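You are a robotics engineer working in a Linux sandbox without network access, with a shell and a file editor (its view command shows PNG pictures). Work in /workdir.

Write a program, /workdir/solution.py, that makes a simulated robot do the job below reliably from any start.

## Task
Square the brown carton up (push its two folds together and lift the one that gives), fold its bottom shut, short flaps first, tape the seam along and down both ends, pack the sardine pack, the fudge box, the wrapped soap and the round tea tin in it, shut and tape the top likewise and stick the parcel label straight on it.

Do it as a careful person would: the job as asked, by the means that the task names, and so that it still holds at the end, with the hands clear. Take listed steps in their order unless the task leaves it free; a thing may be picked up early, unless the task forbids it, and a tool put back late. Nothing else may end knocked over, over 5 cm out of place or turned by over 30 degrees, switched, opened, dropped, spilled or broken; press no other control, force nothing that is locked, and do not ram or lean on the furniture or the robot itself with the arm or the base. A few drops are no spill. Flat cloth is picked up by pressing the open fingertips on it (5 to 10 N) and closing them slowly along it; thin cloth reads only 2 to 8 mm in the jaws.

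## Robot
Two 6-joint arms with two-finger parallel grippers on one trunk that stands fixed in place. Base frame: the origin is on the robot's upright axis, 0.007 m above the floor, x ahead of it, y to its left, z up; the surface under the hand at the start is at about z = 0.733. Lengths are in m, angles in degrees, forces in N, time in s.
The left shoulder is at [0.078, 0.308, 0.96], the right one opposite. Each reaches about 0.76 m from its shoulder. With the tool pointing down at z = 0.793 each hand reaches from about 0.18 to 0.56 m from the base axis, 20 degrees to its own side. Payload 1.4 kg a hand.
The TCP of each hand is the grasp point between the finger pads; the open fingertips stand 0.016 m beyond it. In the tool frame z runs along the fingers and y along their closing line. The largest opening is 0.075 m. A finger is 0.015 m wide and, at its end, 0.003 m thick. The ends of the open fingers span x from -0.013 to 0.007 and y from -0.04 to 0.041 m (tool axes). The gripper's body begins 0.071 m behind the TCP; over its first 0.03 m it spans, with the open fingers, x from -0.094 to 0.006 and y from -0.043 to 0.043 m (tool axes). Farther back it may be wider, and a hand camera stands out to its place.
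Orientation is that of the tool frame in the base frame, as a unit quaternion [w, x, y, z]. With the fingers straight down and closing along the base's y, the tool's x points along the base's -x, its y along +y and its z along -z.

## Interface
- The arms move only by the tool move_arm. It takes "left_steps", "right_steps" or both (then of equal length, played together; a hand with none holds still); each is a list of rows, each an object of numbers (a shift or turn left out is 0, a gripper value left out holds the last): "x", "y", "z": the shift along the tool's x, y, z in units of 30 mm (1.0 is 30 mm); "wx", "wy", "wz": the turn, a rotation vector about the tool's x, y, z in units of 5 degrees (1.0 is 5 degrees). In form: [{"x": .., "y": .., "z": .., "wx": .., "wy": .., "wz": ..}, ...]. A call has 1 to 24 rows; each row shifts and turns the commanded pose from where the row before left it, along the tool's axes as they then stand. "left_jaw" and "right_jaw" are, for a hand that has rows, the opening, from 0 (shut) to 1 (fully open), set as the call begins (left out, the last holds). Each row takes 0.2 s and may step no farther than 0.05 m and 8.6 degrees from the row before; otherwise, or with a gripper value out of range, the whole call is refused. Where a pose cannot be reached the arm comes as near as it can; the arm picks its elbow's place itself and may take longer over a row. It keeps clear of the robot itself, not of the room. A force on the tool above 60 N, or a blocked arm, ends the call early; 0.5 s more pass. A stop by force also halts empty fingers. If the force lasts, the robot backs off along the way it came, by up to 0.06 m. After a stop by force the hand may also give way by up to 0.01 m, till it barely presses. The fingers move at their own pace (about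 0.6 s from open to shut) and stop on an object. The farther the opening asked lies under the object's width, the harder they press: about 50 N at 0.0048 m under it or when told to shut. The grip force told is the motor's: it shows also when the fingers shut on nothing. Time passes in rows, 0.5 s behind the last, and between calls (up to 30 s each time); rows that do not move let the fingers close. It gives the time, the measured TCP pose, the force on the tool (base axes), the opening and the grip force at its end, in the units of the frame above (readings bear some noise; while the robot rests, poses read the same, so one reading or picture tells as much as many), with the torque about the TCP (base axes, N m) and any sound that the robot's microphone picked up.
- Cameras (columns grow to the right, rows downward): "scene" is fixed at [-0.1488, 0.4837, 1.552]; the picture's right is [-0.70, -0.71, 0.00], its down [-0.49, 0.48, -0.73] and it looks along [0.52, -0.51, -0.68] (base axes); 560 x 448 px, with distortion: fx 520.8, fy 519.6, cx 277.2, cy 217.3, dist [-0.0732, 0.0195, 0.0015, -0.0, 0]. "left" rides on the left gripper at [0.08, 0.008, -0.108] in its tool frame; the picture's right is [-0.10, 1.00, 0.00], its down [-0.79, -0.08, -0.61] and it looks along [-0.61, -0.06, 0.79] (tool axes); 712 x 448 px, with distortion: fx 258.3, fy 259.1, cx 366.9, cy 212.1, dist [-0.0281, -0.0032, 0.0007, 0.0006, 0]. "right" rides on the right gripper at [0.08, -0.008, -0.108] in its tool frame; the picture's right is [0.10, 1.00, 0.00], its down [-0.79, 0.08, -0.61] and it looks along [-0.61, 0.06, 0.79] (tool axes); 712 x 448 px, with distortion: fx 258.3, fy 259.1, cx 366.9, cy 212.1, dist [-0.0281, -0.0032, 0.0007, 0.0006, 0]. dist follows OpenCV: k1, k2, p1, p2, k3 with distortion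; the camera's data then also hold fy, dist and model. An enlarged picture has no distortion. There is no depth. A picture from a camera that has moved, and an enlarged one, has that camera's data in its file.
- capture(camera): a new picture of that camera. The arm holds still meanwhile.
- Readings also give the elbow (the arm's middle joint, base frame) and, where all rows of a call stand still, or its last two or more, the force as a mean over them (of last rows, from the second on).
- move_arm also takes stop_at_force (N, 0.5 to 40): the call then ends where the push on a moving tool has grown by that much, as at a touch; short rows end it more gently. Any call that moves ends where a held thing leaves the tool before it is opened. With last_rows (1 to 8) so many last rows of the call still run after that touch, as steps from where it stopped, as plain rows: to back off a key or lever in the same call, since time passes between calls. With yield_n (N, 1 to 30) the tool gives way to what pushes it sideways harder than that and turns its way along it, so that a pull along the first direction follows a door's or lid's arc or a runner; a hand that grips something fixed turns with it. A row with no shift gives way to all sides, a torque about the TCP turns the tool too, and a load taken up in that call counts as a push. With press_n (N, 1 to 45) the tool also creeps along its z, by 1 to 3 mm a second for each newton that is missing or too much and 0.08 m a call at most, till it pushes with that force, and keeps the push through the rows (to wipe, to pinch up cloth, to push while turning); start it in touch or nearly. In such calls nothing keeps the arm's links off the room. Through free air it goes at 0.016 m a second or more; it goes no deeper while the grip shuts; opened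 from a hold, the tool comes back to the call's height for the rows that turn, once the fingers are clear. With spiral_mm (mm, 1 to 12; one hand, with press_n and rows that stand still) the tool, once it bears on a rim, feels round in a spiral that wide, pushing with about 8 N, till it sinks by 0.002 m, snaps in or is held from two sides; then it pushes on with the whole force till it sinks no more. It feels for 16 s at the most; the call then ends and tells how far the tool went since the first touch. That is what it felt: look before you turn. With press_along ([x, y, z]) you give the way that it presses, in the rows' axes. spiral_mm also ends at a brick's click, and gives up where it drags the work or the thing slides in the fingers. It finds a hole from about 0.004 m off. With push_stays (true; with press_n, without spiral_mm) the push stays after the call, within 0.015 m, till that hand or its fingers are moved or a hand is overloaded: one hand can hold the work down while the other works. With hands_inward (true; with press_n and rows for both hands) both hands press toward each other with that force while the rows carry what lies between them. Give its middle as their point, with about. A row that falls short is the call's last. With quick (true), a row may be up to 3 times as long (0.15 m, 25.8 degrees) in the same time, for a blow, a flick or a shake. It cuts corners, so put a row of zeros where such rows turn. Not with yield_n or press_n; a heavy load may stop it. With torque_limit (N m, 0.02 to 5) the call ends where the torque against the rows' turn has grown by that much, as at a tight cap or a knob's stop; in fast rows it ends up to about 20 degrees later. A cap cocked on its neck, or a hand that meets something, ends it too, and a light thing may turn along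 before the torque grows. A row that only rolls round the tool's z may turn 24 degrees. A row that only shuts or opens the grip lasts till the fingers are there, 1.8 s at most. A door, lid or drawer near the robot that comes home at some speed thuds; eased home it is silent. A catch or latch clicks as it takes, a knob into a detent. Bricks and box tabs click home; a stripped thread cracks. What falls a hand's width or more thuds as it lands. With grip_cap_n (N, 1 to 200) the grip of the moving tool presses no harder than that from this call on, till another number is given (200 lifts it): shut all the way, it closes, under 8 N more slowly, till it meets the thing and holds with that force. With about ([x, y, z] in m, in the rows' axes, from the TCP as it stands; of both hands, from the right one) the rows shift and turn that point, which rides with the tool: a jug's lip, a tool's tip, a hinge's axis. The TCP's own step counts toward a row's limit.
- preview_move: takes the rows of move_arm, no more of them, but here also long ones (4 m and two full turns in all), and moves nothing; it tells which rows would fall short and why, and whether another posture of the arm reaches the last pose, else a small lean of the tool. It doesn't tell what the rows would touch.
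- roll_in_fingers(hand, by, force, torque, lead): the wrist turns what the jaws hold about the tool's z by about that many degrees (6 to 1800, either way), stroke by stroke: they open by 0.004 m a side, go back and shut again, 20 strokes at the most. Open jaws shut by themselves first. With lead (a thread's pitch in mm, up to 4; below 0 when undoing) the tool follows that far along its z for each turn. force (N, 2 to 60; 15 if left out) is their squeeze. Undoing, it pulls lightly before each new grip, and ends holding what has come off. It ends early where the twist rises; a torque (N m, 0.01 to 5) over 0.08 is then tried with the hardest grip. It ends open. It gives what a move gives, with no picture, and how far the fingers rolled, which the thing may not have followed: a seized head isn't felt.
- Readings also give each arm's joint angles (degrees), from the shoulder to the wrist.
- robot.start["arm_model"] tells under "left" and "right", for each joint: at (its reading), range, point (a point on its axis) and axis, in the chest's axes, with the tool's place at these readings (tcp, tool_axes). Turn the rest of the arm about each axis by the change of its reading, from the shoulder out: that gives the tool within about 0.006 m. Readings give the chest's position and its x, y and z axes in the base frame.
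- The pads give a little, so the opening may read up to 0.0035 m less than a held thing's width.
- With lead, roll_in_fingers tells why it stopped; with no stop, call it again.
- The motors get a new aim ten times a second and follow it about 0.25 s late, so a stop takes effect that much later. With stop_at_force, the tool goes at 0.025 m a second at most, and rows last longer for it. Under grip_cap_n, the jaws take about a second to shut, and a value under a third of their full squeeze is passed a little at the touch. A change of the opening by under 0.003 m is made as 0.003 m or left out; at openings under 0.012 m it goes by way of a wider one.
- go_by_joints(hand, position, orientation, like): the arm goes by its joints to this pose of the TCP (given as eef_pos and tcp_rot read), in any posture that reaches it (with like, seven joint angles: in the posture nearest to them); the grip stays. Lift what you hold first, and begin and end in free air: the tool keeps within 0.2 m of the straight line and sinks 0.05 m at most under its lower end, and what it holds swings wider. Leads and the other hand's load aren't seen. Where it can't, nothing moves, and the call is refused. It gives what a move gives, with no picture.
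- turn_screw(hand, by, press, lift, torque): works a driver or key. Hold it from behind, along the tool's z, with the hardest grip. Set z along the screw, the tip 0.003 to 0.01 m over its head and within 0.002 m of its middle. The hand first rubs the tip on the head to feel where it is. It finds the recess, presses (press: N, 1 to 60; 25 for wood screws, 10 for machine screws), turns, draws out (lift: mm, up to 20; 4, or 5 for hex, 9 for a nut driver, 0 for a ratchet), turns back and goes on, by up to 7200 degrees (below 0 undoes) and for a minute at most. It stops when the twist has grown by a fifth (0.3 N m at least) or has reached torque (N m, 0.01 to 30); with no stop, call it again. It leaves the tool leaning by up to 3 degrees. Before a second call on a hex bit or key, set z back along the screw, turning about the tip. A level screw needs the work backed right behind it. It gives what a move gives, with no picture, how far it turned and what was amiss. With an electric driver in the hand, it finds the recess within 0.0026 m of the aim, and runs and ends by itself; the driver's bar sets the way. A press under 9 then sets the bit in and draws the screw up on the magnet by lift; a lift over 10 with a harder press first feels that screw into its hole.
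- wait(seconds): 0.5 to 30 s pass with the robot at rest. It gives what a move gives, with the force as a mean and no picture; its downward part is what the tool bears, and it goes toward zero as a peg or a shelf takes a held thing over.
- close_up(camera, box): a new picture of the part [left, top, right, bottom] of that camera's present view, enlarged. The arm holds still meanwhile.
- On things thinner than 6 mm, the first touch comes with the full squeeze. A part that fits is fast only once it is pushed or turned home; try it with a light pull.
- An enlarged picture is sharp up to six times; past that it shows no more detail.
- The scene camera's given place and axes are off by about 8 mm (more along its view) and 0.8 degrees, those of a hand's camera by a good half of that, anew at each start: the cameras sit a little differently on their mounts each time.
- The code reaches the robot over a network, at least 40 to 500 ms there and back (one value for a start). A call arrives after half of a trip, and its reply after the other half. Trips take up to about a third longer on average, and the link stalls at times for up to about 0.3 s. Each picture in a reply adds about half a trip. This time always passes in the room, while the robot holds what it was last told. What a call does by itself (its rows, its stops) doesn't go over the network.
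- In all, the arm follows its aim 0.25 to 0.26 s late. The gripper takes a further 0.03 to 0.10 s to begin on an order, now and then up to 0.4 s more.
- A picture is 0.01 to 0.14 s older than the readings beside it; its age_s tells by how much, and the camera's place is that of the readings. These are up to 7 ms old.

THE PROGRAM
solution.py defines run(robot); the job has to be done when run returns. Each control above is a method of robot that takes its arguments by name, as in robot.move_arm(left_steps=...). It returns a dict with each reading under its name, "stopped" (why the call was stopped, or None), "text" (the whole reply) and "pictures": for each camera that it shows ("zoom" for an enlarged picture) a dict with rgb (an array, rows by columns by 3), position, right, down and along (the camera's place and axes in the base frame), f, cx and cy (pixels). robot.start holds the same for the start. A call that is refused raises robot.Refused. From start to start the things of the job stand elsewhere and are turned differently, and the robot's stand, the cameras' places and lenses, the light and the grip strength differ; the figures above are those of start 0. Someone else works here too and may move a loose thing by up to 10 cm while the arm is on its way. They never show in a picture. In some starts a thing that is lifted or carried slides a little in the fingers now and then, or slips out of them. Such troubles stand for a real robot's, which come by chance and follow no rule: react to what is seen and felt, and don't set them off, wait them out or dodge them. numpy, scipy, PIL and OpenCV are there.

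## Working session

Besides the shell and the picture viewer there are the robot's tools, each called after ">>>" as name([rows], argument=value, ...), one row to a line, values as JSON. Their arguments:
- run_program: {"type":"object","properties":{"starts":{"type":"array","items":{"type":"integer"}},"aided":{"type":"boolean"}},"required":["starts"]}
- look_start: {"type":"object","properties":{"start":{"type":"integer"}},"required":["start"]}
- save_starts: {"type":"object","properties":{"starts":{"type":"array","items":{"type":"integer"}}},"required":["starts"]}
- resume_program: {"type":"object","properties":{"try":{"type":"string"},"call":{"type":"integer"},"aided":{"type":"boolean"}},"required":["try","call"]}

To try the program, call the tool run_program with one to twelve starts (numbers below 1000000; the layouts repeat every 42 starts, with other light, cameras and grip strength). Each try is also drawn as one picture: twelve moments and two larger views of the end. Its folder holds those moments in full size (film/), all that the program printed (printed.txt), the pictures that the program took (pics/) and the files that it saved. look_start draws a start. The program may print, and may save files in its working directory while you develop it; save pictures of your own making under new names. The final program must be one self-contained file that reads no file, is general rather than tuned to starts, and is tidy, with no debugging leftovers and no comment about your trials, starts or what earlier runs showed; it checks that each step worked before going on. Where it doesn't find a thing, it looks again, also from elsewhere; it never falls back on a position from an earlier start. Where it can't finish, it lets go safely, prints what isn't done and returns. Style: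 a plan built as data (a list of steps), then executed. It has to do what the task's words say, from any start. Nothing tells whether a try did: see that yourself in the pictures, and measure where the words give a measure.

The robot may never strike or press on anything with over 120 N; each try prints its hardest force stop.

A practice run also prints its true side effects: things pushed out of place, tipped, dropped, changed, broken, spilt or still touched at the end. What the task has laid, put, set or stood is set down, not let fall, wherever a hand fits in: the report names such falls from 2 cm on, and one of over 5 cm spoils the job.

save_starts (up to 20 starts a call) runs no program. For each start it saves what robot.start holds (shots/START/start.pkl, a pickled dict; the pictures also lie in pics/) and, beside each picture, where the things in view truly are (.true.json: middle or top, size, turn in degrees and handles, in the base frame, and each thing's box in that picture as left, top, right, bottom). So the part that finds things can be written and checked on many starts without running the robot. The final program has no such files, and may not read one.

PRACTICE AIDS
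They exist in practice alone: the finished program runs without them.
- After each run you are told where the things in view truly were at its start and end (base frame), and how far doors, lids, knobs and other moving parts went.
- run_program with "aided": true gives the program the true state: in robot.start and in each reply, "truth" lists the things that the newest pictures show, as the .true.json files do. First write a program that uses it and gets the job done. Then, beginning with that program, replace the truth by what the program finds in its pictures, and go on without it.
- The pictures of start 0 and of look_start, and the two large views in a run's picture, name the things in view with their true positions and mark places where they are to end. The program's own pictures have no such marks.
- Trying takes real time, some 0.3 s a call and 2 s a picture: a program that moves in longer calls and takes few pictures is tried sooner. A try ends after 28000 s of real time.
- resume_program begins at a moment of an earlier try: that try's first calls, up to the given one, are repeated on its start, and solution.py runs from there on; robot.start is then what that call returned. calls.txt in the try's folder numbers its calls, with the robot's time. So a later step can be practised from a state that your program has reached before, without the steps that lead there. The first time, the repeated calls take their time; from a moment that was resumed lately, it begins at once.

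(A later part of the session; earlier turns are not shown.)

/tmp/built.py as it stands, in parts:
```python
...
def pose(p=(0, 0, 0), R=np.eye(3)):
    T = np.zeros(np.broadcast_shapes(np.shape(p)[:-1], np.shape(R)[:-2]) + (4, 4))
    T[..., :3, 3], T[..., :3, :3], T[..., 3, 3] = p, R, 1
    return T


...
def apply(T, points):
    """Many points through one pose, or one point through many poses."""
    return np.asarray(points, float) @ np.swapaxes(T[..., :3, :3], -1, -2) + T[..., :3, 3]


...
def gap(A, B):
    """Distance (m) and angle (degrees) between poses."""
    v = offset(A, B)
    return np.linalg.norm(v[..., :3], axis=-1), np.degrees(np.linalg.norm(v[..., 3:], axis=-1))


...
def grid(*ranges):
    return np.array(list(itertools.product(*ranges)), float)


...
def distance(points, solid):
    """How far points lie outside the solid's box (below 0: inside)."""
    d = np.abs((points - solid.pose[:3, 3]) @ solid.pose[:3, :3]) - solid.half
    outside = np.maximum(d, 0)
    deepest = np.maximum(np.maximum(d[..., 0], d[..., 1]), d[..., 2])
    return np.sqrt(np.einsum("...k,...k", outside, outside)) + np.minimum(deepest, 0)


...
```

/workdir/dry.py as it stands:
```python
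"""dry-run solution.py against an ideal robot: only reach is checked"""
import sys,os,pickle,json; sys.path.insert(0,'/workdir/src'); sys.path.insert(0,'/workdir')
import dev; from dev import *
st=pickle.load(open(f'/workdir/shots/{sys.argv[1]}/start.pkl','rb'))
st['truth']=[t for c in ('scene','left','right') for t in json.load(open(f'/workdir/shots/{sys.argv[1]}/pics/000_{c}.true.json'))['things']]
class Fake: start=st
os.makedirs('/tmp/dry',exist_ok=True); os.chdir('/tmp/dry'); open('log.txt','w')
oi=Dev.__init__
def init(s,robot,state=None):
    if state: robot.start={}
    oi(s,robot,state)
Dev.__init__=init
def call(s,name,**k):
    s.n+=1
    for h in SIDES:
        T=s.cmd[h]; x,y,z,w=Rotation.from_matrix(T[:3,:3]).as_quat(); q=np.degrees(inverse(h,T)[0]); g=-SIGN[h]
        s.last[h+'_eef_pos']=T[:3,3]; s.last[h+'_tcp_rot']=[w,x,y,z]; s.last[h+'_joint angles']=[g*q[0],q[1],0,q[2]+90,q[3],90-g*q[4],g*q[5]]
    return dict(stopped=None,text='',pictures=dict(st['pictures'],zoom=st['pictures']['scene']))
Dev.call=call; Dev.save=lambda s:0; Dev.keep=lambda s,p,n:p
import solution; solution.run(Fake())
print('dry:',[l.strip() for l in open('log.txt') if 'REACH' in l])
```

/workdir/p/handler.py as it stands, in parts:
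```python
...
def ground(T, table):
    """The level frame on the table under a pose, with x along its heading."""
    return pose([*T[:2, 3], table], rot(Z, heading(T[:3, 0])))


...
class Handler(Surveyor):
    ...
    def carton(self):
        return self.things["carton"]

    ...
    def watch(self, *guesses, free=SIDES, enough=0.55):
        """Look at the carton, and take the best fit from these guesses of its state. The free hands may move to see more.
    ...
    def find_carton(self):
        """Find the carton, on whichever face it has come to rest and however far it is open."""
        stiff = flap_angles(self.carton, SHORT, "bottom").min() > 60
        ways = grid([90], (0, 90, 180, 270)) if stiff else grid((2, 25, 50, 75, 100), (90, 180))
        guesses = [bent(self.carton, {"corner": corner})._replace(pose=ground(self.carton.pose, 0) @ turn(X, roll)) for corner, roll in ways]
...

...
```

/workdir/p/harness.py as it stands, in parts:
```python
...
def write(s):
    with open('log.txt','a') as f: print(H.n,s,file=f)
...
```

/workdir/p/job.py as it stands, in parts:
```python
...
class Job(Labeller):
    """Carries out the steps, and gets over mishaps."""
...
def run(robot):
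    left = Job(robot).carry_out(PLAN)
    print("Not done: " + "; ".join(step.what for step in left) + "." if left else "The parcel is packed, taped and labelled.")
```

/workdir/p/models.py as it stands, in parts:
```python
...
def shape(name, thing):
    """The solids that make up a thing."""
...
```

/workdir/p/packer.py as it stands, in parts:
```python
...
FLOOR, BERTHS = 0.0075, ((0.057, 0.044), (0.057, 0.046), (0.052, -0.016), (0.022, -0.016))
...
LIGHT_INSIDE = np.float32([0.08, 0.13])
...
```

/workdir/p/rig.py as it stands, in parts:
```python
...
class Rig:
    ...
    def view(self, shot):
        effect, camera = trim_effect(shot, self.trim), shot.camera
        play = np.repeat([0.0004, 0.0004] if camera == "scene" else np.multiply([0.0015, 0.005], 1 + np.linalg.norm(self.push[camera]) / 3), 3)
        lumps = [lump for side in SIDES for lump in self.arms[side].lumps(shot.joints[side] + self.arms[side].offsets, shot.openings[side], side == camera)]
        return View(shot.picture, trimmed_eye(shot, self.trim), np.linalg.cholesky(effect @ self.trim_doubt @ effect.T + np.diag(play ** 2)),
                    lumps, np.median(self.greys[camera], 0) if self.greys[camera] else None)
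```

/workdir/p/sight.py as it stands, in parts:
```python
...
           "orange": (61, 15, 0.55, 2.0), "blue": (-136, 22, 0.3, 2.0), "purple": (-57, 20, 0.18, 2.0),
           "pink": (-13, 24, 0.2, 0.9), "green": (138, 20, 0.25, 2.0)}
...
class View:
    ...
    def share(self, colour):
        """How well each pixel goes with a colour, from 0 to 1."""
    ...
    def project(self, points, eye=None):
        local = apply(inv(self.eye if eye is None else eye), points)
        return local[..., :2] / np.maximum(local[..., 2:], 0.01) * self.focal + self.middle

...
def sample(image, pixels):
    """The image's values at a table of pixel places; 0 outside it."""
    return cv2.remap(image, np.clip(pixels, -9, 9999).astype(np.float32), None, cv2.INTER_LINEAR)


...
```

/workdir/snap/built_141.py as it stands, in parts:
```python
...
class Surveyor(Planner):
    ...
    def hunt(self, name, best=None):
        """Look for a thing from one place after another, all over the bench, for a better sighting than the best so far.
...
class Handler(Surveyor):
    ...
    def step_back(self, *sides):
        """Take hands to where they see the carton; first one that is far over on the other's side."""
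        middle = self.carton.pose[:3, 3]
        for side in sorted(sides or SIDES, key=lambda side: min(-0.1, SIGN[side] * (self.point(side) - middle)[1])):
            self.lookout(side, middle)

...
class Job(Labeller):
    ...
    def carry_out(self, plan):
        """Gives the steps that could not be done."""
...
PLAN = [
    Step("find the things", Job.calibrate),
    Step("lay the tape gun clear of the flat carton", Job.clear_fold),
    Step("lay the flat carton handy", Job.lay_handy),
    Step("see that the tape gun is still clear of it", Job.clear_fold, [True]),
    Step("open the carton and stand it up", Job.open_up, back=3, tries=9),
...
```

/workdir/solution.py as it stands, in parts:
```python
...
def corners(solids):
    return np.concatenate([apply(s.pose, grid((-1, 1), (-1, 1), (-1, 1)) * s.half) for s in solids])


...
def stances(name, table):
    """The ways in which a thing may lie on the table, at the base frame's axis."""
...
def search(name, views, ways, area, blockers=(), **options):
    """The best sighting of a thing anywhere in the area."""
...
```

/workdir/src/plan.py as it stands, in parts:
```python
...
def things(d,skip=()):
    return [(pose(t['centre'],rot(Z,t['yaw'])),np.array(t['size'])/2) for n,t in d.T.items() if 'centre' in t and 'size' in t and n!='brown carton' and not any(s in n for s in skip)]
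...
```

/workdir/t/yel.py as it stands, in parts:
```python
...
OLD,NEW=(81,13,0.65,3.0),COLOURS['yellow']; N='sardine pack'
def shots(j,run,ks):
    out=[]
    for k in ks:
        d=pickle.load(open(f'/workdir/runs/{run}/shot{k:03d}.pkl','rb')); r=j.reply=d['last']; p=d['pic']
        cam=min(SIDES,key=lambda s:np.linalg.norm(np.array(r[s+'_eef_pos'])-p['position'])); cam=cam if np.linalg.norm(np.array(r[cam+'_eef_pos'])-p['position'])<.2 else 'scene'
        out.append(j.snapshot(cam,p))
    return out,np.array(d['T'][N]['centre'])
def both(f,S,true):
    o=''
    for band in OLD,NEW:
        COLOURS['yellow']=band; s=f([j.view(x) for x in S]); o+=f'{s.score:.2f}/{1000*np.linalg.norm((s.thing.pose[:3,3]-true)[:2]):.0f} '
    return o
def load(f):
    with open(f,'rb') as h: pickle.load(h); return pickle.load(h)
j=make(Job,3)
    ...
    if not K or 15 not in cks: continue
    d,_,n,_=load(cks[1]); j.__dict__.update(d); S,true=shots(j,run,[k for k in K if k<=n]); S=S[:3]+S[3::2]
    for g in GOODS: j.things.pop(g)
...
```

```bash
cd /workdir/t; sed -i 's/cks\[14\]/cks[13]/g; s/cks\[15\]/cks[14]/g' yel.py; export OPENBLAS_NUM_THREADS=1; (timeout 500 python3 yel.py 0 > /tmp/y0 2>&1 & timeout 500 python3 yel.py 1 > /tmp/y1 2>&1 & sleep 45; if grep -q Error /tmp/y0 /tmp/y1; then pkill -f yel.py; fi; wait); cat /tmp/y0 /tmp/y1 | sort | cut -c1-130
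```

```text
213 survey 0.73/6 0.79/6 | close 0.69/1 0.80/1 | inside 0.80/1 0.81/2 
214 survey 0.66/6 0.70/6 | close 0.76/5 0.79/3 | inside 0.82/1 0.86/1 
217 survey 0.71/3 0.77/3 | close 0.60/2 0.77/2 | inside 0.69/0 0.76/0 
218 survey 0.79/6 0.83/6 | close 0.88/1 0.94/1 | inside 0.84/1 0.87/1 
219 survey 0.75/4 0.82/4 | close 0.92/4 0.95/4 | inside 0.68/0 0.77/0 
220 survey 0.71/4 0.73/4 | close 0.90/8 0.92/8 | inside 0.86/1 0.88/1 
221 survey 0.61/5 0.66/5 | close 0.93/1 0.95/1 | inside 0.72/0 0.77/0 
222 survey 0.82/2 0.84/2 | close 0.44/3 0.54/3 | inside 0.79/1 0.83/1 
223 survey 0.84/2 0.86/2 | close 0.93/6 0.95/6 | inside 0.81/0 0.84/1 
226 survey 0.74/2 0.77/2 | close 0.89/1 0.92/1 | inside 0.83/2 0.85/1 
230 survey 0.79/5 0.83/5 | close 0.92/3 0.96/3 | inside 0.67/1 0.76/1 
231 survey 0.76/4 0.78/4 | close 0.88/1 0.89/1 | inside 0.78/2 0.79/1 
232 survey 0.79/3 0.82/3 | close 0.92/3 0.95/3 | inside 0.86/2 0.88/2 
233 survey 0.60/6 0.72/6 | close 0.87/4 0.89/4 | inside 0.70/0 0.78/0 
234 survey 0.54/2 0.62/2 | close 0.35/2 0.50/2 | inside 0.70/0 0.75/0 
235 survey 0.58/1 0.67/1 | close 0.86/1 0.91/1 | inside 0.58/0 0.69/0 
237 survey 0.76/8 0.79/8 | close 0.88/5 0.92/5 | inside 0.78/1 0.83/1 
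238 survey 0.77/1 0.81/1 | close 0.92/3 0.94/3 | inside 0.84/1 0.86/1 
241 survey 0.73/3 0.76/3 | close 0.91/7 0.94/7 | inside 0.84/0 0.88/0 
254 survey 0.72/4 0.80/3 | close 0.71/3 0.73/3 | inside 0.78/2 0.82/2 
257 survey 0.70/1 0.76/2 | close 0.92/1 0.95/1 | inside 0.78/1 0.81/1 
258 survey 0.69/6 0.77/6 | close 0.75/5 0.85/5 | inside 0.80/0 0.86/0 
266 survey 0.84/2 0.87/2 | close 0.97/4 0.98/4 | inside 0.79/0 0.83/1 
267 survey 0.73/5 0.79/5 | close 0.80/2 0.84/1 | inside 0.80/1 0.86/1 
269 survey 0.63/3 0.71/3 | close 0.70/2 0.79/2 | inside 0.75/0 0.81/0 
270 survey 0.83/5 0.85/4 | close 0.86/3 0.47/41 | inside 0.84/0 0.87/0 
271 survey 0.81/0 0.84/0 | close 0.86/3 0.91/3 | inside 0.83/0 0.87/1 
272 survey 0.83/4 0.86/4 | close 0.94/1 0.96/1 | inside 0.86/1 0.87/1 
277 survey 0.74/2 0.78/2 | close 0.91/0 0.94/0 | inside 0.82/1 0.85/1 
278 survey 0.77/5 0.83/5 | close 0.91/5 0.95/5 | inside 0.83/0 0.87/0 
281 survey 0.59/6 0.65/6 | close 0.79/2 0.85/2 | inside 0.74/0 0.78/0 
318 survey 0.31/3 0.39/3 | close 0.35/5 0.53/4 | inside 0.66/0 0.73/1 
360 survey 0.76/2 0.78/2 | close 0.39/0 0.54/1 | inside 0.76/1 0.81/1 
```

```bash
cd /workdir/t; python3 - <<'E'
s=open('yel.py').read(); s=s[:s.index("    d,_,n,_=load(cks[1])")]+'''    n15=load(cks[14])[2]; j.__dict__.update(load(cks[14])[0]); S,true=shots(j,run,[n15]); o=run[-3:]+' floor '
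    P=apply(ground(j.carton.pose,j.table+FLOOR),grid(np.linspace(-.11,.11,23),np.linspace(-.075,.075,16),[0])); P=P[distance(P,shape(N,j.packed[N]._replace(pose=j.carton.pose@j.packed[N].pose))[0])>.025]
    for band in OLD,NEW:
        COLOURS['yellow']=band; v=j.view(S[0]); v.tones[...,:2]-=LIGHT_INSIDE; o+='%.2f '%np.percentile(sample(v.share('yellow'),v.project(P)[None]),90)
    d,_,n,_=load(cks[13]); j.__dict__.update(d); c=j.carton; S,_=shots(j,run,[n-2,n-1,n]); j.look=lambda *a,**k:[j.view(x) for x in S]
    j.watch=lambda *g,**k:Job.watch(j,*g,free=(),enough=1); f=j.find_carton(); print(o,'| refound off',np.round(gap(f.pose,c.pose),3),flush=True)
  except Exception as e: print(run,repr(e)[:80],flush=True)
'''
open('yel2.py','w').write(s)
E
export OPENBLAS_NUM_THREADS=1; (timeout 540 python3 yel2.py 0 > /tmp/y0 2>&1 & timeout 540 python3 yel2.py 1 > /tmp/y1 2>&1; wait); cat /tmp/y0 /tmp/y1 | sort | cut -c1-100
```

```text
213 floor 0.01 0.06  | refound off [0.001 0.172]
214 floor 0.00 0.00  | refound off [0.  0.1]
217 floor 0.01 0.08  | refound off [0.001 0.087]
218 floor 0.04 0.18  | refound off [0.    0.091]
219 floor 0.00 0.00  | refound off [0.    0.058]
220 floor 0.00 0.00  | refound off [0.    0.022]
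221 floor 0.00 0.00  | refound off [0.    0.122]
222 floor 0.03 0.14  | refound off [0.    0.043]
223 floor 0.00 0.00  | refound off [0.001 0.127]
226 floor 0.00 0.01  | refound off [0.001 0.097]
230 floor 0.01 0.08  | refound off [0.001 0.099]
231 floor 0.01 0.06  | refound off [0.    0.077]
232 floor 0.00 0.02  | refound off [0.    0.031]
233 floor 0.00 0.02  | refound off [0.    0.068]
234 floor 0.00 0.00  | refound off [0.001 0.19 ]
235 floor 0.00 0.02  | refound off [0.   0.11]
237 floor 0.12 0.32  | refound off [0.    0.047]
238 floor 0.08 0.24  | refound off [0.    0.074]
241 floor 0.10 0.29  | refound off [0.    0.082]
254 floor 0.00 0.01  | refound off [0.001 0.111]
257 floor 0.00 0.00  | refound off [0.001 0.127]
258 floor 0.05 0.21  | refound off [0.    0.033]
266 floor 0.01 0.07  | refound off [0.   0.08]
267 floor 0.02 0.11  | refound off [0.   0.03]
269 floor 0.00 0.04  | refound off [0.    0.029]
270 floor 0.00 0.00  | refound off [0.    0.025]
271 floor 0.07 0.24  | refound off [0.001 0.165]
272 floor 0.00 0.02  | refound off [0.    0.111]
277 floor 0.27 0.49  | refound off [0.    0.023]
278 floor 0.10 0.30  | refound off [0.    0.086]
281 floor 0.15 0.36  | refound off [0.001 0.042]
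318 floor 0.00 0.01  | refound off [0.001 0.131]
360 floor 0.00 0.04  | refound off [0.    0.052]
```

```bash
cd /workdir/t; python3 - <<'E'
s=open('yel.py').read(); s=s[:s.index("    d,_,n,_=load(cks[1])")]+'''    if run[-3:] not in '277 281 237 278 241 238 271 258 218': continue
    n15=load(cks[14])[2]; j.__dict__.update(load(cks[14])[0]); S,true=shots(j,run,[n15]); th=j.packed[N]._replace(pose=j.carton.pose@j.packed[N].pose)
    def ins(v):
        v[0].tones[...,:2]-=LIGHT_INSIDE; so=shape(N,th)[0]
        cv2.fillConvexPoly(v[0].clear,cv2.convexHull(v[0].project(corners([so._replace(half=so.half+.003)])).astype(np.int32)),0)
        return search(N,v,[w._replace(form=th.form) for w in stances(N,j.table+FLOOR)],np.repeat(j.carton.pose[:2,3],2)+[-.12,.12,-.12,.12],shape('carton',j.carton),lift=.003,form=[.02])
    print(run[-3:],'false',both(ins,S,th.pose[:3,3]),flush=True)
  except Exception as e: print(run,repr(e)[:80],flush=True)
'''
open('yel3.py','w').write(s)
E
export OPENBLAS_NUM_THREADS=1; (timeout 100 python3 yel3.py 0 > /tmp/y0 2>&1 & timeout 100 python3 yel3.py 1 > /tmp/y1 2>&1; wait); cat /tmp/y0 /tmp/y1 | sort | cut -c1-100; timeout 170 python3 smoke.py 2>&1 | tail -8 | cut -c1-520; cd ..; python3 build.py; cp solution.py snap/built_141.py; diff snap/built_138.py solution.py
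```

```text
218 false 0.00/122 0.02/122 
237 false 0.01/126 0.02/148 
238 false 0.01/142 0.02/140 
241 false 0.01/114 0.03/134 
258 false 0.00/124 0.02/133 
271 false 0.00/144 0.02/144 
277 false 0.03/131 0.10/126 
278 false 0.01/143 0.04/142 
281 false 0.03/123 0.09/123 
clear_fold ok; lay_handy ok; open_up: the left hand lacks reach or room; square ok; crease_short ok; set_for_folding ok; fold_short ok; fold_long ok; set_for_taping ok; tape: the tape did not stick all along; return_gun ok; turn_over ok; 
 pack CRASH ['pack:96', 'look_inside:27'] 'NoneType' object is not subscriptable
; take_label: the jaws shut on something thicker than the label; 
 lay_label CRASH ['lay_label:91', 'label_way:16'] 'NoneType' object has no attribute 'pose'
; 
 press_label CRASH ['press_label:124', 'refit:106', 'fit:167'] object of type 'NoneType' has no len()
; the jaws missed the tape gun; the jaws missed the tape gun; the jaws missed the tape gun; haul ok
twice: set() set() unused: []
/workdir/solution.py 3122 lines
271c271
< COLOURS = {"card": (54, 27, 0.17, 0.68), "tape": (52, 22, 0.55, 1.5), "yellow": (81, 13, 0.65, 3.0),
---
> COLOURS = {"card": (54, 27, 0.17, 0.68), "tape": (52, 22, 0.55, 1.5), "yellow": (80, 14.5, 0.56, 3.0),
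1219c1219,1221
<         """Look for a thing from one place after another, all over the bench, for a better sighting than the best so far."""
---
>         """Look for a thing from one place after another, all over the bench, for a better sighting than the best so far.
> 
>         Far outside the room to work in, only a sure sighting counts: the furniture there may be of the same colour."""
1228c1230,1232
<                 best = max(best, seen, key=lambda s: s.score)
---
>                 near = self.free is None or cv2.pointPolygonTest(np.float32(self.free), seen.thing.pose[:2, 3].tolist(), True) > -0.1
>                 if near or seen.score > SURE + 0.1:
>                     best = max(best, seen, key=lambda s: s.score)
1362,1363c1366,1369
<     def watch(self, *guesses, free=SIDES):
<         """Look at the carton, and take the best fit from these guesses of its state. The free hands may move to see more."""
---
>     def watch(self, *guesses, free=SIDES, enough=0.55):
>         """Look at the carton, and take the best fit from these guesses of its state. The free hands may move to see more.
> 
>         If no guess fits well enough where it stands, they are also tried round about."""
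1373c1379
<             for guess in guesses if max(seen.score for seen in found) < 0.55 else ():
---
>             for guess in guesses if max(seen.score for seen in found) < enough else ():
1376c1382
<                 for place in likely_places(views, shape("carton", way), np.repeat(middle[:2], 2) + [-0.2, 0.2, -0.2, 0.2], yaws, 3):
---
>                 for place in likely_places(views, shape("carton", way), np.repeat(middle[:2], 2) + [-0.2, 0.2, -0.2, 0.2], yaws, 3 + 3 * (guess is guesses[0])):
1389c1395
<         return self.watch(*[resting(guess, self.table) for guess in [self.carton] + guesses])
---
>         return self.watch(*[resting(guess, self.table) for guess in [self.carton] + guesses], enough=0.7 if stiff else 0.55)
2133,2136c2139,2140
<     def short_strokes(self, carton, end, most):
<         """The hands push the short flaps towards each other at their middles, which leaves the carton square and in place."""
<         along, plates = seam_frame(carton)[:3, 0], carton_plates(carton)
<         hinges = [(wall, end) for wall in sorted(SHORT, key=lambda wall: -plates[wall].pose[:3, 3] @ along)]
---
>     def pair_strokes(self, carton, hinges, most):
>         """How the left and the right hand push these two flaps towards each other at their middles, which leaves the carton square and in place."""
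2142c2146
<         return hinges, cartons, choices
---
>         return sum(choice.cost for choice in choices), hinges, cartons, choices
2248a2253,2264
>     def push_pair(self, hinges, cartons, choices, rest):
>         """Push two flaps in at once, and go back with them to the angle beyond which they don't stay."""
>         self.come_to(choices)
>         self.check_still(cartons[0])
>         self.move({c.side: c.poses[1] for c in choices})
>         self.creep({c.side: c.poses[2] for c in choices}, 0.003, 2, 4, speed=0.06)
>         self.push_flaps(hinges, cartons, {c.side: c.poses[2:] for c in choices})
>         self.wait(2)
>         back = [n for n, c in enumerate(cartons, 2) if angle(c, hinges[0]) > rest][::-1]
>         self.move({c.side: [*c.poses[back], self.drawn_back(c.side, c.poses[back[-1]], 0.11)] for c in choices})
>         self.step_back()
> 
2253,2262c2269,2271
<             hinges, cartons, choices = self.short_strokes(carton, end, 132 if end == "bottom" else 116)
<             self.come_to(choices)
<             self.check_still(carton)
<             self.move({c.side: c.poses[1] for c in choices})
<             self.creep({c.side: c.poses[2] for c in choices}, 0.003, 2, 4, speed=0.06)
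<             self.push_flaps(hinges, cartons, {c.side: c.poses[2:] for c in choices})
<             self.wait(2)
<             back = [n for n, c in enumerate(cartons, 2) if angle(c, hinges[0]) > 90][::-1]
<             self.move({c.side: [*c.poses[back], self.drawn_back(c.side, c.poses[back[-1]], 0.11)] for c in choices})
<             self.step_back()
---
>             along, plates = seam_frame(carton)[:3, 0], carton_plates(carton)
>             hinges = [(wall, end) for wall in sorted(SHORT, key=lambda wall: -plates[wall].pose[:3, 3] @ along)]
>             self.push_pair(*self.pair_strokes(carton, hinges, 132 if end == "bottom" else 116)[1:], 90)
2321,2324c2330,2338
<         """Fold the long flaps over the short ones."""
<         carton = self.watch()
<         if flap_angles(carton, LONG, end).min() < AJAR - min(attempt, 3):
<             first, second = min(([(wall, end) for wall in walls] for walls in (LONG, LONG[::-1])), key=lambda hinges: self.long_cost(carton, hinges))
---
>         """Fold the long flaps over the short ones. Stiff ones, which tip the carton when they are bent one at a time, are pushed in together."""
>         carton, orders = self.watch(), [[(wall, end) for wall in walls] for walls in (LONG, LONG[::-1])]
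>         if flap_angles(carton, LONG, end).min() >= AJAR - min(attempt, 3):
>             return
>         pairs = [self.pair_strokes(carton, hinges, 88) for hinges in orders if attempt % 2 and flap_angles(carton, LONG, end).min() > 20]
>         if any(pair[0] < DOABLE for pair in pairs):
>             self.push_pair(*cheapest(pairs)[1:], HALF_SHUT)
>         else:
>             first, second = min(orders, key=lambda hinges: self.long_cost(carton, hinges))
2329,2330c2343,2344
<             if flap_angles(self.watch(), LONG, end).min() < AJAR:
<                 raise Failed("the long flaps sprang back too far")
---
>         if flap_angles(self.watch(), LONG, end).min() < AJAR:
>             raise Failed("the long flaps sprang back too far")
```

```bash
cd /workdir; cat > solution.py <<'E'
import sys; sys.path.insert(0,'/workdir/snap')
import built_141 as B
def run(robot):
    j=B.Job(robot); print('left',j.carry_out(B.PLAN[:1]))
    for name in ('sardine pack','tape gun'): print(name,j.things[name].pose[:3,3].round(3),j.hunt(name).pose[:3,3].round(3))
    j.step_back(); c=j.carton; print('carton',B.gap(j.find_carton().pose,c.pose))
E
```

```text
(no output)
```

>>> run_program(starts=[421], aided=true)

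```text
start 421: the program ran to its end; ended at 109 s after 57 calls; force stops 0; side effects: none; picture: runs/141_start421/film.png
truly, at the start (base frame, m): brown carton middle [0.404, -0.28, 0.744], turned -116.0 degrees; sardine pack middle [0.44, 0.077, 0.756], turned -23.0 degrees; brown carton inside top [0.364, -0.26, 0.83], turned -116.0 degrees; fudge box middle [0.346, 0.187, 0.761], turned 84.0 degrees; wrapped soap middle [0.427, -0.027, 0.756], turned -56.0 degrees; round tea tin middle [0.299, -0.038, 0.761], turned 50.0 degrees; parcel label middle [0.562, 0.005, 0.817], turned -112.0 degrees; brown carton left bottom flap middle [0.339, -0.208, 0.751], turned to 0.0 degrees (shut 90.0, open 0.0); brown carton front bottom flap middle [0.32, -0.238, 0.744], turned to 0.0 degrees (shut 90.0, open 0.0); brown carton left wall middle [0.42, -0.248, 0.751], turned to 2.0 degrees (shut 90.0, open 0.0); brown carton back bottom flap middle [0.245, -0.391, 0.754], turned to 0.0 degrees (shut 90.0, open 0.0); brown carton left top flap middle [0.5, -0.288, 0.751], turned to 0.0 degrees (shut 90.0, open 0.0); brown carton front top flap middle [0.488, -0.321, 0.744], turned to 0.0 degrees (shut 90.0, open 0.0); brown carton back wall middle [0.329, -0.432, 0.754], turned to 178.0 degrees (shut 90.0, open 0.0); brown carton right bottom flap middle [0.233, -0.424, 0.747], turned to -0.0 degrees (shut 90.0, open 0.0); brown carton right wall middle [0.313, -0.464, 0.747], turned to 2.0 degrees (shut 90.0, open 0.0)
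truly, at the end (base frame, m): brown carton middle [0.404, -0.28, 0.744], turned -116.0 degrees; sardine pack middle [0.44, 0.077, 0.756], turned -23.0 degrees; brown carton inside top [0.364, -0.26, 0.83], turned -116.0 degrees; fudge box middle [0.346, 0.187, 0.761], turned 84.0 degrees; wrapped soap middle [0.427, -0.027, 0.756], turned -56.0 degrees; round tea tin middle [0.299, -0.038, 0.761], turned 50.0 degrees; parcel label middle [0.562, 0.005, 0.817], turned -112.0 degrees; brown carton back wall middle [0.329, -0.432, 0.754], turned to 178.0 degrees (shut 90.0, open 0.0); brown carton back bottom flap middle [0.245, -0.391, 0.754], turned to 0.0 degrees (shut 90.0, open 0.0); brown carton right wall middle [0.313, -0.464, 0.747], turned to 2.0 degrees (shut 90.0, open 0.0); brown carton right bottom flap middle [0.233, -0.424, 0.747], turned to -0.0 degrees (shut 90.0, open 0.0); brown carton back top flap middle [0.413, -0.474, 0.754], turned to 0.0 degrees (shut 90.0, open 0.0); brown carton right top flap middle [0.394, -0.503, 0.747], turned to -0.0 degrees (shut 90.0, open 0.0); brown carton front bottom flap middle [0.32, -0.238, 0.744], turned to 0.0 degrees (shut 90.0, open 0.0); brown carton left wall middle [0.42, -0.248, 0.751], turned to 2.0 degrees (shut 90.0, open 0.0); brown carton left bottom flap middle [0.339, -0.208, 0.751], turned to 0.0 degrees (shut 90.0, open 0.0)
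truly, parts that move: brown carton left bottom flap turns from 90 (shut) to 0 (open) degrees: 0 at the start, 0 to 0 on the way, 0 at the end; brown carton front bottom flap turns from 90 (shut) to 0 (open) degrees: 0 at the start, 0 to 0 on the way, 0 at the end; brown carton left wall turns from 90 (shut) to 0 (open) degrees: 2 at the start, 2 to 2 on the way, 2 at the end; brown carton back bottom flap turns from 90 (shut) to 0 (open) degrees: 0 at the start, 0 to 0 on the way, 0 at the end; brown carton left top flap turns from 90 (shut) to 0 (open) degrees: 0 at the start, 0 to 0 on the way, 0 at the end; brown carton front top flap turns from 90 (shut) to 0 (open) degrees: 0 at the start, 0 to 0 on the way, 0 at the end; brown carton back wall turns from 90 (shut) to 0 (open) degrees: 178 at the start, 178 to 178 on the way, 178 at the end; brown carton right bottom flap turns from 90 (shut) to 0 (open) degrees: -0 at the start, -0 to -0 on the way, -0 at the end
left []
sardine pack [0.443 0.081 0.755] [0.441 0.078 0.755]
tape gun [ 0.441 -0.699  0.769] [ 0.441 -0.701  0.771]
carton (np.float64(0.001383224604279301), np.float64(0.26180346092690543))
```

```bash
cd /workdir; cp snap/built_141.py solution.py; python3 -c "import solution; print(len(solution.PLAN), solution.run)"; grep -nE "^(import|from) " solution.py; grep -nE "truth|peek\(|[^.]log\(|open\(|#D|pickle" solution.py | head
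```

```text
28 <function run at 0x7f735b5c4ea0>
6:import itertools
7:import math
8:from collections import namedtuple
10:import cv2
11:import numpy as np
12:from scipy.optimize import least_squares
13:from scipy.spatial import KDTree
14:from scipy.spatial.transform import Rotation
1847:    def break_open(self, carton, attempt):
2019:                self.break_open(self.carton, attempt)
```

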